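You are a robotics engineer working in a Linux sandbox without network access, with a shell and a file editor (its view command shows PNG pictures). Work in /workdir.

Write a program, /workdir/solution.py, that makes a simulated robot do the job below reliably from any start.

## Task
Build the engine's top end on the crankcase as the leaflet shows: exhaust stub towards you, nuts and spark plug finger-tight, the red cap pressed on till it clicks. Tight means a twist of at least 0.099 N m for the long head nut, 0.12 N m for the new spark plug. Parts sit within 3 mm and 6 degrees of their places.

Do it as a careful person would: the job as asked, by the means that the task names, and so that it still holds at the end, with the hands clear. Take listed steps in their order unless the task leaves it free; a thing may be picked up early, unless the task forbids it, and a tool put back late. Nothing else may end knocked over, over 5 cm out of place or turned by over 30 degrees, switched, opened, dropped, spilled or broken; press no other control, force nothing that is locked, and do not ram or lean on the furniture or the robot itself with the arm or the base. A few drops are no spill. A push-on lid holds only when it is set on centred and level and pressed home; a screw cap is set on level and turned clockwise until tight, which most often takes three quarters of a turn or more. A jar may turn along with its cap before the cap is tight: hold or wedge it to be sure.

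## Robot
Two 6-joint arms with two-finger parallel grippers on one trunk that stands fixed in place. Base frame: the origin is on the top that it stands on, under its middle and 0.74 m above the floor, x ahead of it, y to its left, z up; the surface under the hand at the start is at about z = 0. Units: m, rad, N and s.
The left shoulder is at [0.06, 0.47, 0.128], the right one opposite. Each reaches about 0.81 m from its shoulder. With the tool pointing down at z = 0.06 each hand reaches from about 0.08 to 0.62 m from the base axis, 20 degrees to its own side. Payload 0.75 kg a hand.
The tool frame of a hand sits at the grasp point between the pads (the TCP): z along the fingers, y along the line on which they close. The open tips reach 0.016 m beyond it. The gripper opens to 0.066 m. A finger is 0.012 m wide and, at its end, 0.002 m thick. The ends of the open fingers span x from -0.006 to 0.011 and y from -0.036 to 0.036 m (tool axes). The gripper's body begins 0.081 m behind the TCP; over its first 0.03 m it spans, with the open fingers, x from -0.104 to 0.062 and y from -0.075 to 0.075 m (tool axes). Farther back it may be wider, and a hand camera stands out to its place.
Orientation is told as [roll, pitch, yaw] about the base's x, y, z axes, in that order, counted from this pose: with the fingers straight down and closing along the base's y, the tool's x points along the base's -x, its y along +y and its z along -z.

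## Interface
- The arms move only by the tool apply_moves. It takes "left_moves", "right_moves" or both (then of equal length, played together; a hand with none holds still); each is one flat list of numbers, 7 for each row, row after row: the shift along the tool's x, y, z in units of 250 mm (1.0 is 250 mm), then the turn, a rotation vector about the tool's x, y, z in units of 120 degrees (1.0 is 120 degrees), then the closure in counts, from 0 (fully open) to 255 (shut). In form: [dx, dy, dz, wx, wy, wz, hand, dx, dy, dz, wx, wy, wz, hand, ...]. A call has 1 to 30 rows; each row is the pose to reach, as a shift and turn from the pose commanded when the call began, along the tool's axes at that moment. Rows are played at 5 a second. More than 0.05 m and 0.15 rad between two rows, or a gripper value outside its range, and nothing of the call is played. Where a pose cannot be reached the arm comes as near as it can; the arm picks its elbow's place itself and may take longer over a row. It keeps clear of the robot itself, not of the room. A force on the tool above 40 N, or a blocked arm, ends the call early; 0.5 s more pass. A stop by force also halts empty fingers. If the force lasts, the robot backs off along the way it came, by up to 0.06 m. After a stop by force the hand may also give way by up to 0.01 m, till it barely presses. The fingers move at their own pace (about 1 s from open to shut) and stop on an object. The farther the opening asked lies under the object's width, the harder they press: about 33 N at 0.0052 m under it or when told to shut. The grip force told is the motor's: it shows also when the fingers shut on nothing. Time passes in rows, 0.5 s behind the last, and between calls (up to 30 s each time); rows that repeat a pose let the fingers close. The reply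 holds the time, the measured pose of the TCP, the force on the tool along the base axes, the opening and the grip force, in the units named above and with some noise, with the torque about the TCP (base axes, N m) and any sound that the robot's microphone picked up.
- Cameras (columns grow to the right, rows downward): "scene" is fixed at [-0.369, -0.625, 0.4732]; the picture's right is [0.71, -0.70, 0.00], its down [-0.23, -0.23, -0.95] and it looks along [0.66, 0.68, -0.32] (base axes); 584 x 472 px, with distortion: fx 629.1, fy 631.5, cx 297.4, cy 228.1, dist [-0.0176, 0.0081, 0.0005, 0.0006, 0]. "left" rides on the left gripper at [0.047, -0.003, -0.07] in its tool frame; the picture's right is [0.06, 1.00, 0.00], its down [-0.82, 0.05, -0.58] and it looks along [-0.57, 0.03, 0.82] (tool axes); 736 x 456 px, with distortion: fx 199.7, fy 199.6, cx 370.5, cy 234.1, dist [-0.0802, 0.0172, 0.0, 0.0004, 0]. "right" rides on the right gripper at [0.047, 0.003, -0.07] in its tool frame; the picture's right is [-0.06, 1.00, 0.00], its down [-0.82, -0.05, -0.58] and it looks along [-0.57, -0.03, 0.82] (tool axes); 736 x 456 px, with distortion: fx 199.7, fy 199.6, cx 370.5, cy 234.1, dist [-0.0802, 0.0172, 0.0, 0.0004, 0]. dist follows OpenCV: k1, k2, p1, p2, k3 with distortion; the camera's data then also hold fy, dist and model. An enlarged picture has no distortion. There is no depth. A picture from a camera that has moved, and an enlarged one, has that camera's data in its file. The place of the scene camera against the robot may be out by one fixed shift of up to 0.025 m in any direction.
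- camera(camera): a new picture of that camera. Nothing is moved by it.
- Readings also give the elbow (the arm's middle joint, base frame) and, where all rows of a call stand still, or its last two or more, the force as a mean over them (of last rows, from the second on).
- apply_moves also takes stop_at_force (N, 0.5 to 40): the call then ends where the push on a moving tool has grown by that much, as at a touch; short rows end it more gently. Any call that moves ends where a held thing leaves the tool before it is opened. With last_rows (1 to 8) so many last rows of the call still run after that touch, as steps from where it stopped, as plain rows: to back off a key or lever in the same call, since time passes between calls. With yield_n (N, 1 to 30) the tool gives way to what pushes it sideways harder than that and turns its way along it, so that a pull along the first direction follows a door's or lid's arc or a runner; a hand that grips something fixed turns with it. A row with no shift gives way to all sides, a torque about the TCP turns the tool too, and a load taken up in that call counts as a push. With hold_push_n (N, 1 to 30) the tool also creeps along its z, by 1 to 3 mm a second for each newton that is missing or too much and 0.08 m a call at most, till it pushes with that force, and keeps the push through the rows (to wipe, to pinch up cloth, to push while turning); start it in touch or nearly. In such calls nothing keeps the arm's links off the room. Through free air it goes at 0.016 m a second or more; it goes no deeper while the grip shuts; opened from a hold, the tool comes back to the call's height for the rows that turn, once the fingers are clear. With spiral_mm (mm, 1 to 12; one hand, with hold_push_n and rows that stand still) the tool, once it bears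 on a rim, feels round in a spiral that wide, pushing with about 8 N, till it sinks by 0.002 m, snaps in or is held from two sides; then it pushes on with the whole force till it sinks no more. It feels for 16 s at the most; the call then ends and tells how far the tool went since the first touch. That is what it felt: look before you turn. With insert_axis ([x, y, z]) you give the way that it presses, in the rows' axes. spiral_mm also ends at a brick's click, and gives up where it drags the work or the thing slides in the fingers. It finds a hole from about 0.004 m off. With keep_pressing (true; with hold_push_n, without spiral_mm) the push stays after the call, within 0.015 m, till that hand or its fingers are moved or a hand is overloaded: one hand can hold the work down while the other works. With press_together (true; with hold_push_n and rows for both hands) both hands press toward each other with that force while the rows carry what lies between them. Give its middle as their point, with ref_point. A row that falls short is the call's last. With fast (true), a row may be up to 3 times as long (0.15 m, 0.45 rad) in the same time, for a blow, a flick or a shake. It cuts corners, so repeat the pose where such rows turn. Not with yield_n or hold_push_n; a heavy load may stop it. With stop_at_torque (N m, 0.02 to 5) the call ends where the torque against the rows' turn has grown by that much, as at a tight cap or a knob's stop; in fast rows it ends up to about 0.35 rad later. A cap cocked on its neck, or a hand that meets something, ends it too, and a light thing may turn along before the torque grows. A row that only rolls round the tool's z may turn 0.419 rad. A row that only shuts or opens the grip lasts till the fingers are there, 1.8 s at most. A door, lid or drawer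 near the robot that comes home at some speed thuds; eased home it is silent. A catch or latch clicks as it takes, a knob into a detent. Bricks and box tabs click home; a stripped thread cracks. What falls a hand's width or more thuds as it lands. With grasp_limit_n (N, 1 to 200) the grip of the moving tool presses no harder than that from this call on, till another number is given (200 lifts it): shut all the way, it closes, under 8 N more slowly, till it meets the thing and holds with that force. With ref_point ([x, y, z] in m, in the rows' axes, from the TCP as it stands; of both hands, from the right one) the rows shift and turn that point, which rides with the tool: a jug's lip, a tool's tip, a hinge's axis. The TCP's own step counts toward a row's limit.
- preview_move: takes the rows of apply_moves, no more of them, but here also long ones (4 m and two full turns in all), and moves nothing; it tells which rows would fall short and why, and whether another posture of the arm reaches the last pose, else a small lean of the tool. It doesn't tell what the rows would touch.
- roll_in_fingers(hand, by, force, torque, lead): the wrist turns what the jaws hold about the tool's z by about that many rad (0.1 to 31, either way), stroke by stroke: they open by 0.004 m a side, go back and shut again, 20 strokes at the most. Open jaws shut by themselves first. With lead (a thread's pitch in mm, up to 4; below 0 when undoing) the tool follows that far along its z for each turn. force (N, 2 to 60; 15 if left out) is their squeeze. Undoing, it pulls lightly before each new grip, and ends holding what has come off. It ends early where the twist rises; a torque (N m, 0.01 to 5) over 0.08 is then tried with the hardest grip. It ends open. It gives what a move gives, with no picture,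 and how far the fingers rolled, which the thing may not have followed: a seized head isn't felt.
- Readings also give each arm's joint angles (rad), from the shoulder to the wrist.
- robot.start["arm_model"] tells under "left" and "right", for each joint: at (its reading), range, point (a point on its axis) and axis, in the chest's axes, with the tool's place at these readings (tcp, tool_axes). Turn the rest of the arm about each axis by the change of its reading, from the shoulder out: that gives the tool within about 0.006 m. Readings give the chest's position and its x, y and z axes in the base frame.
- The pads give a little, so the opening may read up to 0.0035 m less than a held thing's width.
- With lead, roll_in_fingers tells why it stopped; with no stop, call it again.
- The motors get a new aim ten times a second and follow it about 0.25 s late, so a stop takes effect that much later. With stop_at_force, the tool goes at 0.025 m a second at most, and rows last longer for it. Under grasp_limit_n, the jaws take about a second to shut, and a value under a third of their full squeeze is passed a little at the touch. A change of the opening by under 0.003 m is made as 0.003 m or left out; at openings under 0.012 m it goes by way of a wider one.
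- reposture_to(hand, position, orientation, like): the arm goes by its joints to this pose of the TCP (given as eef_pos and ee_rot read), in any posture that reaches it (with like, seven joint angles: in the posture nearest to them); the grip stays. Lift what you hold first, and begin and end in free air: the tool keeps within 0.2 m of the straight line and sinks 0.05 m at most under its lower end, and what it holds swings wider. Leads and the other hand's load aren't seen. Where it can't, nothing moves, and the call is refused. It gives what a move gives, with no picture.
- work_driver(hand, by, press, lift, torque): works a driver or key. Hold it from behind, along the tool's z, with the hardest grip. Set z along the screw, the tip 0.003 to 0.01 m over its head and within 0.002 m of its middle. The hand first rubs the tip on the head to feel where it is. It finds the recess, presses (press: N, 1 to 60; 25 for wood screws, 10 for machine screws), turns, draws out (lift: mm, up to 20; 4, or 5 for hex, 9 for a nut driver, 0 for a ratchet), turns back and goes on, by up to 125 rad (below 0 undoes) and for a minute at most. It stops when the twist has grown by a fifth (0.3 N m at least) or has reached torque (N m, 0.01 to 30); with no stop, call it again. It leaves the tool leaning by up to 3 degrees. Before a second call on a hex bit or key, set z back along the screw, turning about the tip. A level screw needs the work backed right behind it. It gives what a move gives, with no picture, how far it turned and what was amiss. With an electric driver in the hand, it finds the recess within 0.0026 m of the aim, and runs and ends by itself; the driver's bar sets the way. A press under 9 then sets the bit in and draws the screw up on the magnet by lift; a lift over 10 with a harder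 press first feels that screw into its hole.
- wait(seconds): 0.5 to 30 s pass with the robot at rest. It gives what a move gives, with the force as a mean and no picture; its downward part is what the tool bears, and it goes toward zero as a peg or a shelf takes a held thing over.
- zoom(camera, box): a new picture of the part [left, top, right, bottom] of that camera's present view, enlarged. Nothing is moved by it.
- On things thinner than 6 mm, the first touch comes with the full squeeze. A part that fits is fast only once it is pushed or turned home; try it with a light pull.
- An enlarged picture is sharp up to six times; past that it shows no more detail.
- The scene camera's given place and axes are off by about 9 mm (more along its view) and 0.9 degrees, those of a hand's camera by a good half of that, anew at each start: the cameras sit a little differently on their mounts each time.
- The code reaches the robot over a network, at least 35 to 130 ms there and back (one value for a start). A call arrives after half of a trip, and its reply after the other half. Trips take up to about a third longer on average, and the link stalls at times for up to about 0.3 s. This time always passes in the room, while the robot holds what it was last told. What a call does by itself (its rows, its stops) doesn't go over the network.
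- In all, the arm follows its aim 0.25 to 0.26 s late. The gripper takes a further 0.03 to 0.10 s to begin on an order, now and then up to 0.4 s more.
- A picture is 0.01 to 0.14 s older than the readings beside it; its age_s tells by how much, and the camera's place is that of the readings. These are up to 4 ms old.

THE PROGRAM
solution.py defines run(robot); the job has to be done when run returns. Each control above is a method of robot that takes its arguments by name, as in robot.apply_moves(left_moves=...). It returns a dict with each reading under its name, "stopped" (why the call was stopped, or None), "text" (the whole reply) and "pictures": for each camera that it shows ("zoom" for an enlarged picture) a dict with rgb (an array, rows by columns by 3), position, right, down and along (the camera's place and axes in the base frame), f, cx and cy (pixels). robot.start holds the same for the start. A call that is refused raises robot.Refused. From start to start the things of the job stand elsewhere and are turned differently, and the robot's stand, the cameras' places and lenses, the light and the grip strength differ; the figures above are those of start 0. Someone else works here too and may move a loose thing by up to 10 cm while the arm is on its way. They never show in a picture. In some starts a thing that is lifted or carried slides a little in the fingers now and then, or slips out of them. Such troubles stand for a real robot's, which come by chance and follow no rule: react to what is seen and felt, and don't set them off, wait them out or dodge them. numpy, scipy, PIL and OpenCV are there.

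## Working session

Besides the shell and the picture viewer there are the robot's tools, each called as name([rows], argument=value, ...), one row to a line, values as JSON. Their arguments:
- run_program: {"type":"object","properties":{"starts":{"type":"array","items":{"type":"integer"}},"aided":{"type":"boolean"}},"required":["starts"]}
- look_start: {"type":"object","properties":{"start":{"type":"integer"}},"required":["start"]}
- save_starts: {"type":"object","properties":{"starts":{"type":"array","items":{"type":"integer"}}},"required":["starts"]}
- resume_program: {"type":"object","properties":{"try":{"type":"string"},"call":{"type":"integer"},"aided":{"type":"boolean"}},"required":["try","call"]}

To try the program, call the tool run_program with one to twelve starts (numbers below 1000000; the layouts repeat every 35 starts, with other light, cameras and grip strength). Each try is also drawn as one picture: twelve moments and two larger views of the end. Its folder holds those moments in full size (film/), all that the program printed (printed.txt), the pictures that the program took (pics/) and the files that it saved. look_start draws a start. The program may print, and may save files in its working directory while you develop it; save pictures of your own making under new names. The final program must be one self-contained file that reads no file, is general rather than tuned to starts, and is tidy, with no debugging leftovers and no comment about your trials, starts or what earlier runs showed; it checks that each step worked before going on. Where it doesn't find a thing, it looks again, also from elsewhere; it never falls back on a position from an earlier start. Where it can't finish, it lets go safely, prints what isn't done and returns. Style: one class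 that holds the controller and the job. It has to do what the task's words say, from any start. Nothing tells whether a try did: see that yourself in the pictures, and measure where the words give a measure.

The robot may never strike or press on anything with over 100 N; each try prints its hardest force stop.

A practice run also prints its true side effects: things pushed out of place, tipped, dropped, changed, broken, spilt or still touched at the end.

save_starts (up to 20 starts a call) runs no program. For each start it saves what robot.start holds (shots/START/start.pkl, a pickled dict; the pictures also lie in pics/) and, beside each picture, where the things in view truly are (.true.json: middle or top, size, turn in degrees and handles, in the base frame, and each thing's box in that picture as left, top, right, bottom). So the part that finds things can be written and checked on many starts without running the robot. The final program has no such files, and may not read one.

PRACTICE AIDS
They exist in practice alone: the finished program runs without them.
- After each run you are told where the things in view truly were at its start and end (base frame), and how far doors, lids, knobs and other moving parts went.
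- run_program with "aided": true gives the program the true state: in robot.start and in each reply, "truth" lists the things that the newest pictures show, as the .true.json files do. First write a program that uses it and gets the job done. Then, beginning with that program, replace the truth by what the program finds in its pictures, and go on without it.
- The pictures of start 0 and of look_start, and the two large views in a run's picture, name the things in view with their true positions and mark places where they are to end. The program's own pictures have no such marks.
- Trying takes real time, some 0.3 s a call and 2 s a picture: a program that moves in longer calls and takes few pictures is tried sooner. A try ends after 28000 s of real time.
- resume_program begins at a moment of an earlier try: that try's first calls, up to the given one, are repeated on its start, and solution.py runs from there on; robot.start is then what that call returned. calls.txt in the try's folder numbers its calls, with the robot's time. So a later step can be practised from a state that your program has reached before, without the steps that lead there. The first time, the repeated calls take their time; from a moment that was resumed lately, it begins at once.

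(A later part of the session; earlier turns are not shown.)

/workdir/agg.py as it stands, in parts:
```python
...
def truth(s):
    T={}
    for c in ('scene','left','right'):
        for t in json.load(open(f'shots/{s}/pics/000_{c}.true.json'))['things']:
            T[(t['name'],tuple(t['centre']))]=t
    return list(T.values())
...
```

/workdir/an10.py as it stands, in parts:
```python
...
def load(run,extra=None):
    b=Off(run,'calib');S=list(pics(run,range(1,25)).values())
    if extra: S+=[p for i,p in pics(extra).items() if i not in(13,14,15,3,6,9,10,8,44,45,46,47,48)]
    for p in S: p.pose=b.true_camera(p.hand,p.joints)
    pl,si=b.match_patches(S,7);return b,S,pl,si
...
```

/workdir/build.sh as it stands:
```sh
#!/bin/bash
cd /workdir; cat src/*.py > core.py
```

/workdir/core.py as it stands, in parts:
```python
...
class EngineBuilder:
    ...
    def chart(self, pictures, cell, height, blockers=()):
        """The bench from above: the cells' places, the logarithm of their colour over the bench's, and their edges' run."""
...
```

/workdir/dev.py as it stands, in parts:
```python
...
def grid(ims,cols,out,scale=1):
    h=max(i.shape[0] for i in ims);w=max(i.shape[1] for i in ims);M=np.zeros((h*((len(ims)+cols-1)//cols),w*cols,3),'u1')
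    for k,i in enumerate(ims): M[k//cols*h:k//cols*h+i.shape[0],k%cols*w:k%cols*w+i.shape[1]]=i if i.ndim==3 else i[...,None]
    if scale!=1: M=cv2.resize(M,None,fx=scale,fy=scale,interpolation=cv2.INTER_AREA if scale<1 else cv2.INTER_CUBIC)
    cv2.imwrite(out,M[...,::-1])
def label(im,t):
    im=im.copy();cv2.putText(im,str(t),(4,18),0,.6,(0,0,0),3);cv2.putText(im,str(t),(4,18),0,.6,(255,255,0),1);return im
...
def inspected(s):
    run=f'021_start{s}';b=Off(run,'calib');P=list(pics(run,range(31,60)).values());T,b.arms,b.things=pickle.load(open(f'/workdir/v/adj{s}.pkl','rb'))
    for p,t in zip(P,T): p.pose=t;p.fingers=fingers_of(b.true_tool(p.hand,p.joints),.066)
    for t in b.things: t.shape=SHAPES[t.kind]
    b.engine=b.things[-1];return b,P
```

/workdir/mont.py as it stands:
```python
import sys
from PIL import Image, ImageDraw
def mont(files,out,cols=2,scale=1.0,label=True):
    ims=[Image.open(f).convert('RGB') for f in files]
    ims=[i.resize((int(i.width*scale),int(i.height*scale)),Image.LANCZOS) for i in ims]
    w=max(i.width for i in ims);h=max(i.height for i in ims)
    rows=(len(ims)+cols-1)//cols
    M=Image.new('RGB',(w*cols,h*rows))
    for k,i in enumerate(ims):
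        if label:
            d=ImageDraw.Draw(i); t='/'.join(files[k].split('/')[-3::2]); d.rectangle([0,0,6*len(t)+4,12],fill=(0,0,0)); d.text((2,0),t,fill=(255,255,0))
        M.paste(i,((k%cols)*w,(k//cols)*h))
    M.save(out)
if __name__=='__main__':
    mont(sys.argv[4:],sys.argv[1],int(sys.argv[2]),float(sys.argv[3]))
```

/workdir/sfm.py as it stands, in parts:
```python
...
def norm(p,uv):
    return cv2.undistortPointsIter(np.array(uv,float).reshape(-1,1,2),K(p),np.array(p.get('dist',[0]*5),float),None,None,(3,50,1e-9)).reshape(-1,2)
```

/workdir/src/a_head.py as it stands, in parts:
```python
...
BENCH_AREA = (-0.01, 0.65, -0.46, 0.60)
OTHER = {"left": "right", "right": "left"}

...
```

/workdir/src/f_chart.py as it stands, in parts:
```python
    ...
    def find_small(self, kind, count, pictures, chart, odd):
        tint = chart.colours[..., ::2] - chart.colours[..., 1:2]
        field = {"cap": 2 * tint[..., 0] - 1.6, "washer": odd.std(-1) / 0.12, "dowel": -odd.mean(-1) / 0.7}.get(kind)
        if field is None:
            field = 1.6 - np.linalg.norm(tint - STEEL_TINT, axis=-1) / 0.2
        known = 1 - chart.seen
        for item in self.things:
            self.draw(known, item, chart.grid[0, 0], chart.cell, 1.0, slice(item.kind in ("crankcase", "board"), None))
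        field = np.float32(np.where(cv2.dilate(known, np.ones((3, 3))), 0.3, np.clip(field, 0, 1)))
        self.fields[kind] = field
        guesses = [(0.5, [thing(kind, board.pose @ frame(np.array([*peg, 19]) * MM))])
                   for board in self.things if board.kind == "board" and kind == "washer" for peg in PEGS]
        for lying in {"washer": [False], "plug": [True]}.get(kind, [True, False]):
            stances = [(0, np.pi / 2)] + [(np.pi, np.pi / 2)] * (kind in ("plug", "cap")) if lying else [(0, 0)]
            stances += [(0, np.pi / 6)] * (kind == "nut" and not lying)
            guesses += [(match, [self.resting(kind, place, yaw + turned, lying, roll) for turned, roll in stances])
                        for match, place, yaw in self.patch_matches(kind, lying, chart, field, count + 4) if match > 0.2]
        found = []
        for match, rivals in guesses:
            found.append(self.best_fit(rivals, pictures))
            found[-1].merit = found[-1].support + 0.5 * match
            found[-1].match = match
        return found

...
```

```bash
cd /workdir && cat dev.py t0.py an26.py an30.py an31.py sh.py agg.py; cat solution.py
```

```text
"""dev harness: logs calls/pictures, saves state for resume"""
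import os; os.environ.setdefault('OMP_NUM_THREADS','1'); os.environ.setdefault('OPENBLAS_NUM_THREADS','1')
import pickle,time,copy,glob,traceback,numpy as np,cv2
cv2.setNumThreads(1)
from core import *
np.set_printoptions(precision=4,suppress=True,linewidth=200)
class Tap:
    def __init__(s,robot,base=0): s.r=robot;s.start=robot.start;s.Refused=robot.Refused;s.calls=[];s.n=base;s.f=open('calls_full.txt','w')
    def __getattr__(s,name):
        fn=getattr(s.r,name)
        def call(**k):
            s.n+=1;r=fn(**k)
            s.calls.append(dict(name=name,n=s.n,args=k,reply={x:y for x,y in r.items() if x!='pictures'}))
            extra=[l for l in r['text'].split('\n') if not l.startswith(('left_','right_','chest','t:','left joints','right joints'))]
            if name not in('camera','zoom'): print(s.n,name,{x:y for x,y in k.items() if not x.endswith('_moves')},r.get('t'),extra,file=s.f,flush=True)
            return r
        return call
class Dev(EngineBuilder):
    def __init__(s,robot,state=None):
        s.logf=open('log.txt','w');s.t0=time.time();s.npic=0;s.tag='';os.makedirs('p',exist_ok=True)
        tap=Tap(robot)
        if state:
            d=pickle.load(open(state,'rb'));tap.n=d.pop('n');s.__dict__.update(d);s.robot=tap
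            if 't' in robot.start: s.reading=robot.start
            if not hasattr(s,'things'):
                s.things=[thing("mast", frame())] + [thing("arm base", frame(shoulder_of(hand) * [1, 1, 0])) for hand in SIDE]
                for a in s.arms.values(): a.grip=None;a.lag=np.zeros((2,6))
            for t in s.things+[x for a in s.arms.values() for x in (a.held,a.grip) if x is not None]:
                if t.kind in SHAPES: t.shape=SHAPES[t.kind]
        else: super().__init__(tap)
    def note(s,*a): print('[%d %.0fs cpu%.0f p%d]'%(s.robot.n,time.time()-s.t0,time.process_time(),s.npic),*a,file=s.logf,flush=True)
    def picture(s,hand,box=None):
        p=super().picture(hand,box);s.npic+=1;p.id=s.npic;p.tag=s.tag;p.call=s.robot.n;p.tool=s.tool(hand);p.toldtool=s.told_pose(hand)
        m=copy.copy(p);m.rgb=None;pickle.dump(m,open('p/%04d.pkl'%s.npic,'wb'));return p
    def show(s,p,items):
        os.makedirs('o',exist_ok=True);cv2.imwrite('o/%04d.jpg'%p.id,label(overlay(s,p,items,[o for o in s.near(items[0],p) if not(o.kind=='crankcase' and items[0].kind=='studs')]),'%d %s'%(p.id,items[0].kind))[...,::-1])
    def checkpoint(s,name):
        d={k:v for k,v in s.__dict__.items() if k not in('robot','logf','t0','npic','tag')};d['n']=s.robot.n
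        d['reading']={k:v for k,v in s.reading.items() if k!='pictures'}
        pickle.dump(d,open('state_%s.pkl'%name,'wb'));s.note('CHECKPOINT',name,'call',s.robot.n)
    def done(s): pickle.dump(s.robot.calls,open('calls.pkl','wb'));s.note('done')
def pics(run,ids=None):
    """logged pictures of a run, by id"""
    F=sorted([f for f in glob.glob(f'/workdir/runs/{run}/pics/*.png')],key=lambda f:int(f.split('/')[-1].split('_')[0]))
    M=sorted(glob.glob(f'/workdir/runs/{run}/p/*.pkl'));F=[f for f in F if '/000_' not in f];F=F[max(0,len(F)-len(M)):];out={}
    for i,(f,m) in enumerate(zip(F,M),1):
        if ids is None or i in ids:
            p=pickle.load(open(m,'rb'));p.rgb=cv2.imread(f)[...,::-1].copy();p.file=f;out[i]=p
    return out
class Off(EngineBuilder):
    """offline object from a checkpoint"""
    def __init__(s,run,name):
        s.__dict__.update(pickle.load(open(f'/workdir/runs/{run}/state_{name}.pkl','rb')))
    def note(s,*a): print(*a)
def grid(ims,cols,out,scale=1):
    h=max(i.shape[0] for i in ims);w=max(i.shape[1] for i in ims);M=np.zeros((h*((len(ims)+cols-1)//cols),w*cols,3),'u1')
    for k,i in enumerate(ims): M[k//cols*h:k//cols*h+i.shape[0],k%cols*w:k%cols*w+i.shape[1]]=i if i.ndim==3 else i[...,None]
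    if scale!=1: M=cv2.resize(M,None,fx=scale,fy=scale,interpolation=cv2.INTER_AREA if scale<1 else cv2.INTER_CUBIC)
    cv2.imwrite(out,M[...,::-1])
def label(im,t):
    im=im.copy();cv2.putText(im,str(t),(4,18),0,.6,(0,0,0),3);cv2.putText(im,str(t),(4,18),0,.6,(255,255,0),1);return im
def view_pose(b,hand,eye,target,down=0.0):
    """tool pose with the camera at eye, target along tool z (tilted by down)"""
    eye=np.array(eye,float);z=unit(np.array(target)-eye);best=None;q0=b.told_joints(hand)
    for r in np.radians(np.arange(0,360,10)):
        x=unit(np.cross([0.01,1,0.02],z));R=np.c_[x,np.cross(z,x),z]@about_z(r)@about_y(down)
        T=frame(eye-R@b.arms[hand].mount[:3,3],R);q=joints_at(hand,T)
        bad=np.linalg.norm(tool_at(hand,q)[:3,3]-T[:3,3])*1000+100*np.maximum(0,np.maximum(q-JOINT_HIGH,JOINT_LOW-q)).sum()
        low=min(carry(T,[[-.104,.04,-.09],[-.104,-.04,-.09],[.062,0,-.09],[0,.075,-.09],[0,-.075,-.09],[0,0,.016]])[:,2])
        c=bad+.05*abs(q[5])+50*max(0,.05-low)
        if best is None or c<best[0]: best=(c,T)
    return best
def ray(p,uv):
    d=np.array([(uv[0]-p.cx)/p.fx,(uv[1]-p.cy)/p.fy,1.])
    if p.dist is not None: d[:2]=cv2.undistortPoints(np.array([[uv]],float),np.array([[p.fx,0,p.cx],[0,p.fy,p.cy],[0,0,1]]),np.array(p.dist,float))[0,0]
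    return p.pose[:3,3],unit(p.pose[:3,:3]@d)
def tri(obs):
    A=0;B=0;R=[ray(p,uv) for p,uv in obs]
    for o,d in R: M=np.eye(3)-np.outer(d,d);A=A+M;B=B+M@o
    X=np.linalg.solve(A,B);return X,np.array([1e3*np.linalg.norm(np.cross(X-o,d)) for o,d in R]).round(2)
def rect(p,T,half,ppm=6,step=10):
    """picture warped on the xy plane of T; half in mm (x right, y up), grid every step mm"""
    hx,hy=(half,half) if np.isscalar(half) else half
    x,y=np.meshgrid(np.arange(-hx*ppm,hx*ppm+1)/ppm,np.arange(hy*ppm,-hy*ppm-1,-1)/ppm)
    im=sample(p.rgb,project(p,carry(T,np.stack([x,y,0*x],-1)*MM)));o=im.copy()
    for v in range(-(hx//step)*step,hx+1,step): cv2.line(o,(int((v+hx)*ppm),0),(int((v+hx)*ppm),9999),(0,255,255) if v else (255,0,255),1);cv2.putText(im,str(v),(int((v+hx)*ppm)+1,10),0,.35,(255,255,0),1)
    for v in range(-(hy//step)*step,hy+1,step): cv2.line(o,(0,int((hy-v)*ppm)),(9999,int((hy-v)*ppm)),(0,255,255) if v else (255,0,255),1);cv2.putText(im,str(v),(0,int((hy-v)*ppm)-1),0,.35,(255,255,0),1)
    return cv2.addWeighted(im,.65,o,.35,0)
def surveyed(run):
    b=Off(run,'calib');S=list(pics(run,range(1,31)).values())
    for p,T in zip(S,pickle.load(open(f'/workdir/runs/{run}/poses.pkl','rb'))):
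        p.pose=T;p.fingers=fingers_of(b.true_tool(p.hand,p.joints),.066)
    return b,S
def overlay(b,p,items,others=(),zoom=1,crop=None):
    im=cv2.resize(p.rgb,None,fx=zoom,fy=zoom,interpolation=cv2.INTER_CUBIC);U=[]
    for it in items:
        uv=(project(p,b.visible_edges(it,p,[o for o in others if o is not it],.001)[0])+.5)*zoom-.5;U.append(uv)
        for u in uv: cv2.circle(im,tuple((u*16).round().astype(int)),22,(255,0,255),-1,cv2.LINE_AA,4)
    U=np.concatenate(U)
    if crop and len(U):
        c=(U.min(0)+U.max(0))/2;h=max(np.ptp(U,axis=0).max()*.65,20);k=crop/2/h
        im=cv2.warpAffine(im,np.array([[k,0,crop/2-k*c[0]],[0,k,crop/2-k*c[1]]]),(crop,crop),flags=cv2.INTER_LINEAR)
    return im

def sheet(run,ids,cols=3,scale=.6,out='/workdir/v/a.png'):
    P=pics(run,ids);ims=[]
    for i in ids:
        f=f'/workdir/runs/{run}/o/%04d.jpg'%i
        if os.path.exists(f): ims.append(cv2.imread(f)[...,::-1])
        elif i in P: ims.append(label(P[i].rgb,i))
    grid(ims,cols,out,scale)
def inspected(s):
    run=f'021_start{s}';b=Off(run,'calib');P=list(pics(run,range(31,60)).values());T,b.arms,b.things=pickle.load(open(f'/workdir/v/adj{s}.pkl','rb'))
    for p,t in zip(P,T): p.pose=t;p.fingers=fingers_of(b.true_tool(p.hand,p.joints),.066)
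    for t in b.things: t.shape=SHAPES[t.kind]
    b.engine=b.things[-1];return b,P
from dev import *
r=np.radians
def lying(kind,c,yaw,L,roll=0):
    R=about_z(r(yaw))@about_y(np.pi/2)@about_z(r(roll));return thing(kind,frame(np.array(c)-R[:,2]*L/2,R))
def world0(b):
    F=pickle.load(open('/workdir/v/large0.pkl','rb'));W={}
    for k in ('crankcase','leaflet','board','head'): W[k]=thing(k,F[k][0])
    W['barrel']=thing('barrel',frame([.4125,.168,0],about_z(r(30))))
    W['base gasket']=thing('base gasket',F['base gasket'][0]);W['head gasket']=thing('head gasket',F['base gasket'][1])
    W['h1']=thing('holder',shifted(F['base gasket'][0],-.015*UP));W['h2']=thing('holder',shifted(F['base gasket'][1]@frame(axes=about_z(-np.pi/2)),-.015*UP))
    d=np.array([-.0055,0,0])
    for k,c in enumerate([(.149,-.197,0),(.507,-.248,0),(.28,-.286,.009)]): W['d%d'%k]=thing('dowel',frame(c+d))
    for k,(x,y) in enumerate(PEGS): W['w%d'%k]=thing('washer',W['board'].pose@frame([x*MM,y*MM,.019]))
    for k,(c,y) in enumerate([((.196,-.006,.0065),144),((.416,-.022,.0065),-150),((.418,-.271,.0155),-54),((.494,-.027,.0065),122)]): W['n%d'%k]=lying('nut',c+d,y+90,.024,90)
    W['plug']=lying('plug',[.165,-.117,.0105],-30,.069);W['cap']=lying('cap',[.511,-.286,.01],187,.05)
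    b.things+=list(W.values());b.W=W;b.engine=W['crankcase']
def yaws(T,n=24): return [T@frame(axes=about_z(2*np.pi*k/n)) for k in range(n)]
def thread(b,it,seat,tilts,release,n=24,force=200,entry=STUD_TOP*MM):
    """pick and put on the studs; seat in engine frame"""
    pl=b.plan(it,yaws(b.engine.pose@frame([*seat,release]),n),tilts,rise=entry+.003-release)
    h=pl.hand;b.pick(h,it,pl.grasp,force);b.look_in_hand(h)
    local=inverse(b.engine.pose)@pl.goal;local[2,3]=entry
    def at(E,dz): return shifted(E@local,dz*UP)@inverse(b.arms[h].grip.pose)
    b.travel(h,b.shaft(h,at(b.engine.pose,.002),b.opening(h),b.arms[h].grip)[-1])
    b.look_in_hand(h);E=b.sight_studs(h);pt=b.arms[h].grip.pose[:3,3]
    b.glide(h,at(E,.004));b.settle(h,at(E,.003),pt)
    E=b.sight_studs(h);b.settle(h,at(E,.0025),pt)
    b.step_joints(h,b.correction(h,at(E,-.007),pt,np.array([.0005,.0005,.001,.012,.012,.012]))[1],False)
    b.note('entered',(b.tool(h)[:3,3]-at(E,-.007)[:3,3])*1e3,b.reading[h+'_ft_force'])
    b.look_in_hand(h)
    b.glide(h,at(E,release-entry));b.note('down',(b.tool(h)[:3,3]-at(E,release-entry)[:3,3])*1e3,b.reading[h+'_ft_force'])
    return h,lambda z:at(E,z-entry)
def start0(robot,state=None):
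    if state: 
        b=Dev(robot,'/workdir/runs/'+state)
        for t in b.W.values(): t.shape=SHAPES[t.kind]
        return b
    b=Dev(robot,'/workdir/runs/008_start0/state_calib.pkl');world0(b);b.W['d3']=thing('dowel',frame([.3595,.035,0]));b.things.append(b.W['d3'])
    for h in SIDE: b.anchor(h,b.aim_for(h,b.told_joints(h),0))
    return b
def free(b,h):
    o=OTHER[h]
    if np.linalg.norm(b.tool(o)[:3,3]-b.park_pose(o)[:3,3])>.03: b.travel(o,b.reach(o,b.park_pose(o)))
def put(b,it,goals,tilts,entry,aside=0,force=200,down=True):
    pl=b.plan(it,[b.engine.pose@g for g in goals],tilts,rise=entry+.003-goals[0][2,3]);h=pl.hand;free(b,h)
    b.pick(h,it,pl.grasp,force);b.note('opening',b.opening(h))
    at=b.thread_on(h,inverse(b.engine.pose)@pl.goal,entry,aside);b.look_in_hand(h)
    if down:
        z=goals[0][2,3];r=b.glide(h,at(z));b.note('down',r,(step_between(at(z),b.tool(h))*1e3).round(1),b.reading[h+'_ft_force'])
    return h,at,pl
def press(b,d,seat,tilts):
    d.pose=b.engine.pose@frame(seat);h,T=b.press_dowel(d,tilts);free(b,h)
    b.set_opening(h,.016);sh=b.shaft(h,shifted(T,.010*UP),.016,skip=[d]);b.travel(h,sh[-1]);b.follow(h,sh[::-1])
    p0=d.pose.copy();d.pose=shifted(p0,.003*UP);b.look_at(h,d,freedom([1,1,3],[0,0,0]),.005);b.note('before',(d.pose-p0)[:3,3]*1e3)
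    T[:2,3]+=(d.pose-p0)[:2,3]
    b.settle(h,shifted(T,.009*UP),[.005,0,.016]);b.set_opening(h,.0060);b.note(b.opening(h),b.reading[h+"_finger_force"])
    for z in (0,-12,-24):
        r=b.glide(h,shifted(T,z*MM*UP));b.note('press',z,(b.tool(h)[:3,3]-T[:3,3])*1e3,b.reading[h+'_ft_force'],r)
    b.glide(h,shifted(T,.010*UP));b.set_opening(h,.016);d.pose[2,3]=p0[2,3];b.look_at(h,d,freedom([1,1,3],[0,0,0]),.005);b.note('after',(d.pose-p0)[:3,3]*1e3)
    d.pose=p0;b.follow(h,b.shaft(h,b.tool(h),.016,skip=[d]))
from dev import *
import agg,sys
for s in sys.argv[1:]:
    b,P=inspected(s);t=time.time();L=[];b.note=lambda *a:L.append(a)
    for k in list(STOCK)[:5]: b.find_large(k,P)
    T={x['name']:x for x in agg.truth(int(s))};yaw=lambda x:np.degrees(np.arctan2(x.pose[1,0],x.pose[0,0]));F={x.kind:x for x in b.things}
    o=[]
    for k,n in (('barrel','black cylinder barrel'),('head','finned cylinder head'),('head gasket','copper head gasket'),('base gasket','grey base gasket')):
        if k not in F: o.append(k+' MISSING');continue
        m={'barrel':360,'head':180}.get(k,90)
        o.append('%s %s %.0f'%(k[0],((middle_of(F[k])-T[n]['centre'])*1e3).round(),(yaw(F[k])-90-T[n]['yaw']+m/2)%m-m/2))
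    print(s,'%.0fs'%(time.time()-t),*o,'board %.2f'%F['board'].support,[np.array(a[1]).tolist() for a in L if a[0]=='stub'],[(float(a[1].round(2)),round(float(a[4]),1)) for a in L if a[0]!='stub'])
    pickle.dump(b.things,open(f'v/things{s}.pkl','wb'))
from an25 import *
for s in sys.argv[1:]:
    b,P=insp(s);_,S=surveyed(f'021_start{s}');A=S+P;b.note=lambda *a:0
    b.adjust_errors(A,*b.match_patches(A,5),.0016);b.things=b.things[:3];b.find_fixtures(A)
    pickle.dump(([p.pose for p in P],b.arms,b.things),open(f'v/adj{s}.pkl','wb'))
from dev import *
import agg,sys
N={'cap':'red plug cap','plug':'new spark plug','washer':'thick washer','nut':'long head nut','dowel':'hollow dowel'}
for s in sys.argv[1:]:
    b,P=inspected(s);t=time.time();b.things=pickle.load(open(f'v/things{s}.pkl','rb'));b.note=lambda *a:0;T=agg.truth(int(s))
    for x in b.things: x.shape=SHAPES[x.kind]
    off=[middle_of(x) for x in b.things if x.kind=='head'][0]-[x['centre'] for x in T if 'cylinder head' in x['name']][0]
    ch=b.chart(P,.001,.009,[x for x in b.things if x.kind!='board']);odd=b.oddness(ch);o=[]
    for k in list(STOCK)[5:]:
        F=sorted(b.find_small(k,STOCK[k],P,ch,odd),key=lambda i:-i.merit);n=0;r=[]
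        for it in F:
            if b.is_taken(it): r.append('(%.2f)'%it.support);continue
            d=[np.linalg.norm(middle_of(it)-off-x['centre'])*1e3 for x in T if x['name']==N[k]]
            r.append('%s%.0f+%.0f%s%s'%('' if n<STOCK[k] else 'x',it.support*100,it.match*100,'|' if it.pose[2,2]>.7 else '-','%.0f'%min(d) if d and min(d)<20 else '?'))
            if n<STOCK[k]: b.things.append(it);n+=1
        o.append(k+' '+' '.join([x for x in r if x[0]!='('][:STOCK[k]+1]))
    print(s,'%.0fs'%(time.time()-t),' / '.join(o))
    ims=[]
    for it in b.things:
        if it.kind in N and it.kind!='washer' and b.best_views(P,middle_of(it),1):
            im=overlay(b,b.best_views(P,middle_of(it),1)[0],[it],b.things,zoom=4,crop=150);ims.append(im[:150,:150])
    grid(ims,10,f'v/s{s}.png')
from dev import *
import sys
ids=[]
for a in sys.argv[2].split(','):
    a=a.split('-');ids+=range(int(a[0]),int(a[-1])+1)
sheet(sys.argv[1],ids,int(sys.argv[3]) if len(sys.argv)>3 else 3,float(sys.argv[4]) if len(sys.argv)>4 else .6)
import json,pickle,numpy as np
def truth(s):
    T={}
    for c in ('scene','left','right'):
        for t in json.load(open(f'shots/{s}/pics/000_{c}.true.json'))['things']:
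            T[(t['name'],tuple(t['centre']))]=t
    return list(T.values())
if __name__=='__main__':
  import collections
  by=collections.defaultdict(list)
  for s in range(35):
    st=pickle.load(open(f'shots/{s}/start.pkl','rb'))
    T=truth(s)
    for t in T: by[t['name']].append((s,t))
    p=st['pictures']
    print(s,np.round(p['scene']['position'],2),round(p['scene']['f']),p['scene']['rgb'].shape[:2],round(p['left']['f']),round(p['right']['f']),p['left']['rgb'].shape[:2],np.round(st['left_eef_pos'],2),np.round(st['right_eef_pos'],2),np.round(st['arm_model']['left']['point'][1],2),np.round(st['chest position'],3),len(T))
  for k,v in by.items():
    c=np.array([t['centre'] for s,t in v])
    print(k,len(v),c.min(0),c.max(0),set(tuple(t['size']) for s,t in v),collections.Counter(t['tilt'] for s,t in v),collections.Counter(tuple(t['foot_top_z']) for s,t in v))
  print(st.keys(), p['left'].keys())
import sys; sys.path.insert(0,'/workdir')
from dev import *
def run(robot):
    b=Dev(robot)
    try:
        S=b.survey();b.calibrate(S);b.find_fixtures(S)
        for h in SIDE: b.anchor(h,b.aim_for(h,b.told_joints(h),0))
        pickle.dump([p.pose for p in S],open('poses.pkl','wb'))
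        P=b.inspect_bench();b.checkpoint('calib')
    except Exception: b.note(traceback.format_exc())
    b.done()
```

```bash
cd /workdir && python - <<'E'
import re
p='src/f_chart.py';s=open(p).read()
s=s.replace("field = 1.6 - np.linalg.norm(tint - STEEL_TINT, axis=-1) / 0.2","field = 1.5 - np.linalg.norm(tint - STEEL_TINT, axis=-1) / 0.14").replace("        self.fields[kind] = field\n","")
open(p,'w').write(s)
p='src/a_head.py';s=open(p).read()
s=s.replace('OTHER = {','STEEL_TINT = np.array([0.21, 0.14])\nOTHER = {')
open(p,'w').write(s)
E
./build.sh; (python an26.py 1 2 4 5 8 12 & python an26.py 14 22 23 26 29 33; wait) | cut -c1-150; (python an31.py 1 2 4 5 8 12 & python an31.py 14 22 23 26 29 33; wait)
```

```text
14 7s b [0. 1. 0.] -1 h [1. 1. 0.] 0 h [ 0.  2. -0.] 0 b [0. 2. 0.] -0 board 0.63 [[[0.42, 0.17], [0.32, 0.47], [0.43, 0.77], [0.33, 0.24]]] [(0.85000
22 7s b [ 1. -5.  0.] -0 h [ 3. -3. -0.] -0 h [ 3. -4. -0.] 0 b [ 3. -3. -0.] -0 board 0.63 [[[0.34, 0.28], [0.44, 0.94], [0.34, 0.19], [0.41, 0.06]]]
23 7s b [-2. -3.  0.] 0 h [-1. -1.  0.] -0 h [-1. -3. -0.] -0 b [-1. -3. -1.] -1 board 0.56 [[[0.28, 0.19], [0.34, 0.19], [0.29, 0.22], [0.38, 0.86]]]
26 7s b [-1.  3.  0.] 1 h [-1.  2. -0.] 0 h [-2.  1.  1.] -0 b [-2.  2.  1.] 0 board 0.58 [[[0.35, 0.25], [0.32, 0.15], [0.39, 0.94], [0.3, 0.09]]] [(
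29 7s b [-7.  8.  0.] 1 h [-1.  2.  0.] 1 h [-5.  5. -0.] 1 b [-5.  3.  0.] 0 board 0.62 [[[0.34, 0.14], [0.49, 0.0], [0.36, 0.1], [0.49, 0.91]]] [(0.
33 7s b [ 6.  0. -0.] -0 h [ 6.  0. -0.] 0 h [ 6.  0. -0.] -1 b [ 6.  1. -1.] 0 board 0.59 [[[0.33, 0.06], [0.44, 0.21], [0.33, 0.28], [0.49, 0.93]]] 
1 7s b [ 2.  0. -0.] 0 h [3. 1. 1.] -0 h [2. 1. 1.] -0 b [ 2.  0. -0.] -0 board 0.59 [[[0.3, 0.06], [0.34, 0.28], [0.32, 0.18], [0.36, 0.9]]] [(0.7799
2 7s b [12. -1.  0.] -0 h [12.  0.  0.] 0 h [12.  0. -0.] 0 b [13. -0. -0.] 0 board 0.61 [[[0.54, 0.96], [0.37, 0.23], [0.52, 0.26], [0.35, 0.2]]] [(0
4 7s b [-1.  3. -1.] 1 h [-1.  2. -0.] 0 h [-3.  4. -1.] 0 b [-2.  3. -0.] 1 board 0.65 [[[0.46, 0.94], [0.32, 0.21], [0.45, 0.17], [0.31, 0.18]]] [(0
5 7s b [ 5. -4.  1.] -1 h [ 6. -1. -0.] -1 h [ 7. -4.  0.] -1 b [ 8. -1. -0.] -1 board 0.55 [[[0.32, 0.08], [0.45, 0.25], [0.32, 0.16], [0.46, 0.89]]]
8 7s b [4. 2. 0.] 0 h [ 4.  2. -0.] 0 h [ 4.  3. -0.] -0 b [3. 3. 1.] 0 board 0.64 [[[0.41, 0.78], [0.31, 0.14], [0.42, 0.08], [0.33, 0.23]]] [(0.8299
12 7s b [1. 0. 1.] 0 h [0. 0. 0.] 0 h [-1.  1.  0.] 1 b [-0.  0.  1.] 1 board 0.53 [[[0.31, 0.22], [0.42, 0.92], [0.31, 0.35], [0.37, 0.32]]] [(0.8399
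1 5s cap 70+74-? x38+57|? / plug 38+82-? x25+51-? / washer 65+50|2 59+50|2 59+50|2 58+50|2 x34+44|? / nut 55+81-2 52+73-2 58+60-2 36+51-? x27+54-? / dowel 50+35|1 43+46|1 49+32|1 48+22|? x37+35|1
2 5s cap 60+67-? x38+43-? / plug 41+59-2 x8+45-? / washer 70+50|1 66+50|1 59+50|1 56+50|1 x43+45|? / nut 58+81-1 60+72-1 57+76-1 56+69-1 x39+65-? / dowel 54+52|1 49+61|1 45+67|? 49+53|2 x35+52|?
4 5s cap 68+65-1 x30+61|? / plug 51+79-5 x24+54-? / washer 77+50|3 74+50|3 72+50|3 69+50|2 x35+48|? / nut 74+82-2 67+77-1 62+80-3 61+73-1 x37+55-? / dowel 55+50|3 57+39|? 51+46|? 52+41|2 x28+22|?
5 5s cap 74+69-? x35+67|? / plug 56+82-? x25+49-? / washer 72+50|6 70+50|6 62+50|5 53+50|4 x37+38|? / nut 59+92-7 63+74-7 60+70-1 63+59-6 x32+70|? / dowel 62+46|4 56+53|4 54+46|7 45+48|3 x31+44|?
8 5s cap 67+89-? x48+63|? / plug 53+76-? x24+62-? / washer 78+50|1 74+50|1 73+50|1 72+50|2 x34+50|? / nut 60+71-2 52+75-2 51+73-2 53+66-1 x46+60-? / dowel 49+63|2 51+45|2 42+44|2 47+29|? x35+37-6
12 5s cap 49+84-2 x27+66|? / plug 45+74-2 x0+50-? / washer 75+50|3 74+50|3 62+50|3 53+50|4 x34+55|? / nut 56+88-3 53+77-2 51+80-4 54+52-4 x39+71-? / dowel 44+49|? 48+41|? 31+50|? 32+43|? x26+54|?
14 5s cap 64+80-? x41+57|? / plug 36+81-? x21+62-? / washer 81+50|1 75+50|1 73+50|2 72+50|1 x45+35|? / nut 48+81-0 42+74-1 41+75-1 40+71-2 x35+65|? / dowel 47+44|0 43+39|1 41+31|3 41+21-5 x39+21|?
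22 5s cap 64+85-? x32+64|? / plug 47+82-? x24+55-? / washer 82+50|2 80+50|2 75+50|2 72+50|2 x35+51|? / nut 49+80-3 48+76-1 37+77-2 35+80-1 x30+58-? / dowel 42+52|1 40+51|2 37+42|? 31+43|? x28+44|?
23 5s cap 48+81-? x34+58|? / plug 43+83-? x24+54-? / washer 65+50|3 61+50|3 61+50|4 60+50|3 x39+44|? / nut 53+80-2 53+76-3 51+60-4 40+77-4 x34+54-? / dowel 45+42|2 45+38|1 39+50|2 35+39|3 x29+34|?
26 5s cap 71+87-? x30+66|? / plug 51+75-? x24+55-? / washer 82+50|2 71+50|2 68+50|2 51+50|2 x40+48|? / nut 66+66-2 64+65-2 51+81-3 56+70-2 x32+67|? / dowel 63+54|? 54+56|2 51+48|2 44+54|1 x40+29|?
29 6s cap 68+89-? x36+66|? / plug 52+79-? x22+53-? / washer 78+50|5 70+50|4 69+50|5 63+50|4 x32+47|? / nut 66+72-6 56+85-4 63+65-6 61+64-2 x38+55-? / dowel 53+70|5 56+60|2 57+47|3 55+39|5 x44+21|?
33 5s cap 76+84-? x33+66|? / plug 52+84-? x27+63-? / washer 73+50|2 69+50|2 68+50|1 62+50|2 x36+52|? / nut 71+61-1 68+67-1 64+74-0 59+68-1 x31+61-? / dowel 56+66|1 60+54|1 58+45|0 48+47|0 x32+31|?
```

```bash
cd /workdir && python mont.py v/a.png 1 1 v/s{1,2,4,5,8,12}.png && python mont.py v/b.png 1 1 v/s{14,22,23,26,29,33}.png
```

```text
(no output)
```

View /workdir/v/a.png

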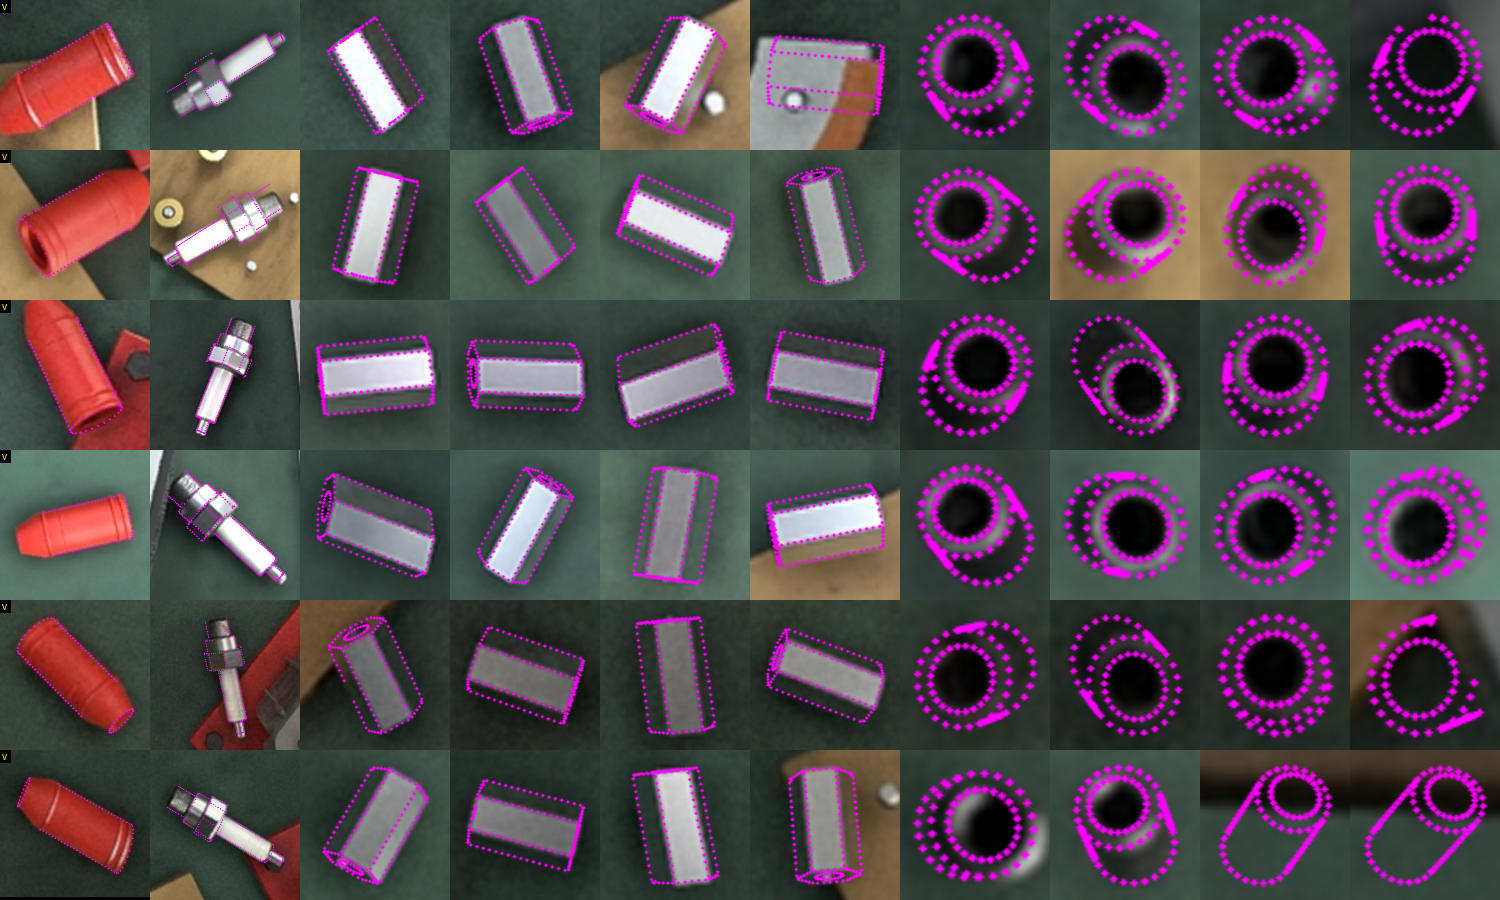

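View /workdir/v/b.png

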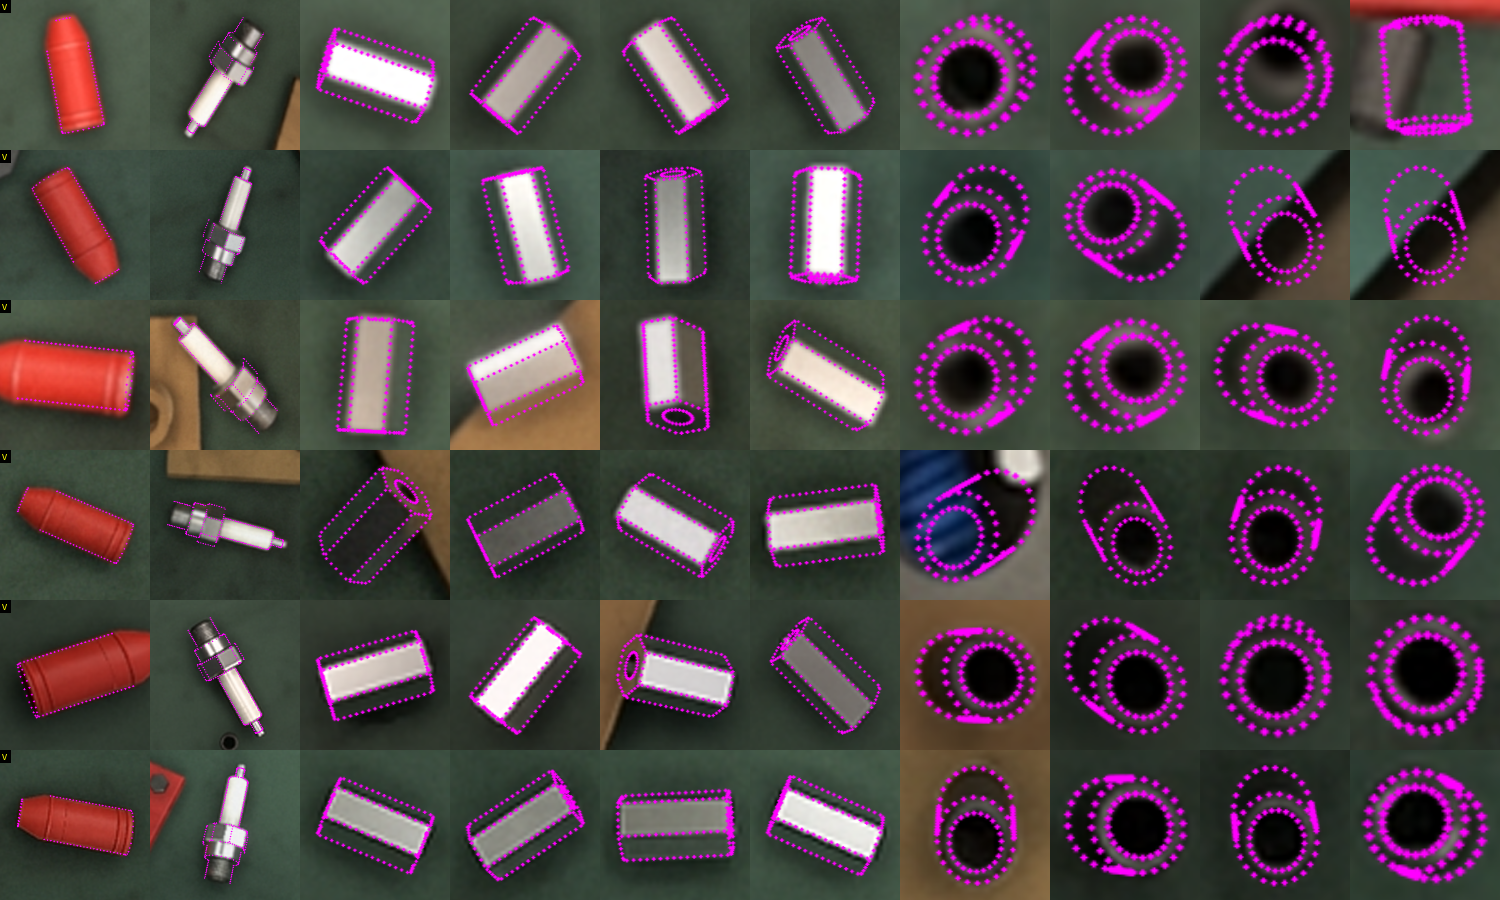

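```bash
cd /workdir && cat > an34.py <<'E'
from dev import *
import sys
ims=[]
for s in sys.argv[1:]:
    b,P=inspected(s);b.things=pickle.load(open(f'v/things{s}.pkl','rb'))
    ch=b.chart(P,.001,.009)
    im=np.uint8(np.clip(np.exp(ch.colours)*[60,80,68],0,255)*ch.seen[...,None])[::-1,::-1]
    ims.append(label(np.ascontiguousarray(im),s))
grid(ims,2,'v/a.png',.8)
E
python an34.py 1 12 22 26
```

```text
(no output)
```

View /workdir/v/a.png

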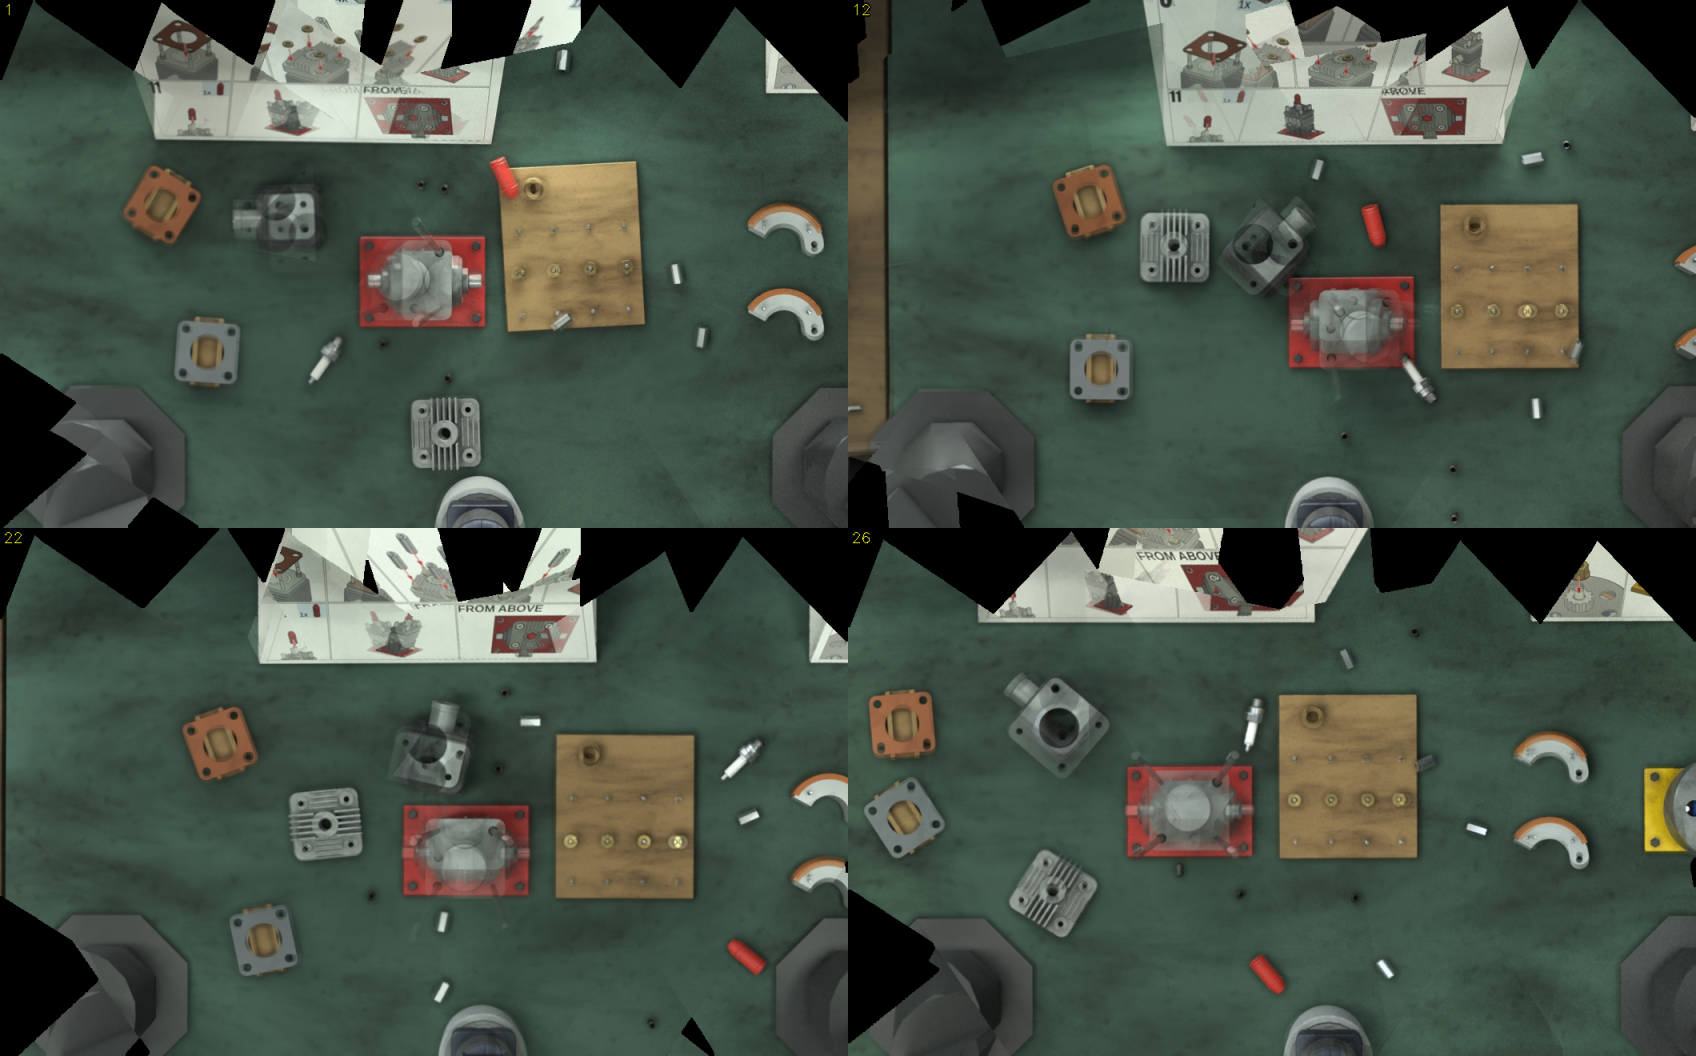

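```bash
cd /workdir && python - <<'E'
import agg,numpy as np
for s in range(35):
    T=agg.truth(s)
    o=[(t['name'][:12],np.round(t['centre'],3).tolist()) for t in T if (t['centre'][0]<.06 or t['centre'][0]>.54 or t['centre'][1]<-.36 or t['centre'][1]>.48)]
    print(s,o)
import collections
print(collections.Counter((t['name'],tuple(t['size'])) for s in range(35) for t in agg.truth(s)))
E
```

```text
0 []
1 [('long head nu', [0.571, -0.106, 0.007])]
2 []
3 [('long head nu', [0.55, -0.154, 0.007])]
4 []
5 [('hollow dowel', [0.17, -0.362, 0.007]), ('long head nu', [0.327, -0.384, 0.007])]
6 [('long head nu', [0.574, -0.226, 0.007])]
7 []
8 [('finned cylin', [0.053, 0.193, 0.015])]
9 []
10 []
11 []
12 []
13 [('hollow dowel', [0.381, -0.401, 0.007]), ('long head nu', [0.139, -0.361, 0.007])]
14 []
15 []
16 []
17 [('hollow dowel', [0.404, -0.387, 0.007])]
18 []
19 [('long head nu', [0.562, -0.244, 0.007])]
20 []
21 []
22 [('hollow dowel', [0.028, -0.213, 0.007])]
23 [('long head nu', [0.599, -0.145, 0.007])]
24 [('long head nu', [0.387, -0.383, 0.007])]
25 []
26 [('grey base ga', [0.289, 0.526, 0.016]), ('copper head ', [0.406, 0.529, 0.016])]
27 []
28 []
29 []
30 []
31 []
32 []
33 [('long head nu', [0.027, -0.206, 0.007])]
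34 [('finned cylin', [0.572, 0.286, 0.015]), ('hollow dowel', [0.399, -0.37, 0.007]), ('long head nu', [0.477, -0.368, 0.007])]
Counter({('thick washer', (0.016, 0.016, 0.003)): 140, ('long head nut', (0.013, 0.015, 0.024)): 140, ('hollow dowel', (0.01, 0.01, 0.014)): 129, ('grey base gasket', (0.076, 0.076, 0.002)): 35, ('copper head gasket', (0.076, 0.076, 0.002)): 35, ('black cylinder barrel', (0.082, 0.112, 0.07)): 35, ('finned cylinder head', (0.084, 0.084, 0.03)): 35, ('new spark plug', (0.024, 0.021, 0.069)): 7, ('red plug cap', (0.02, 0.02, 0.05)): 3, ('wooden peg board', (0.172, 0.204, 0.024)): 1})
```

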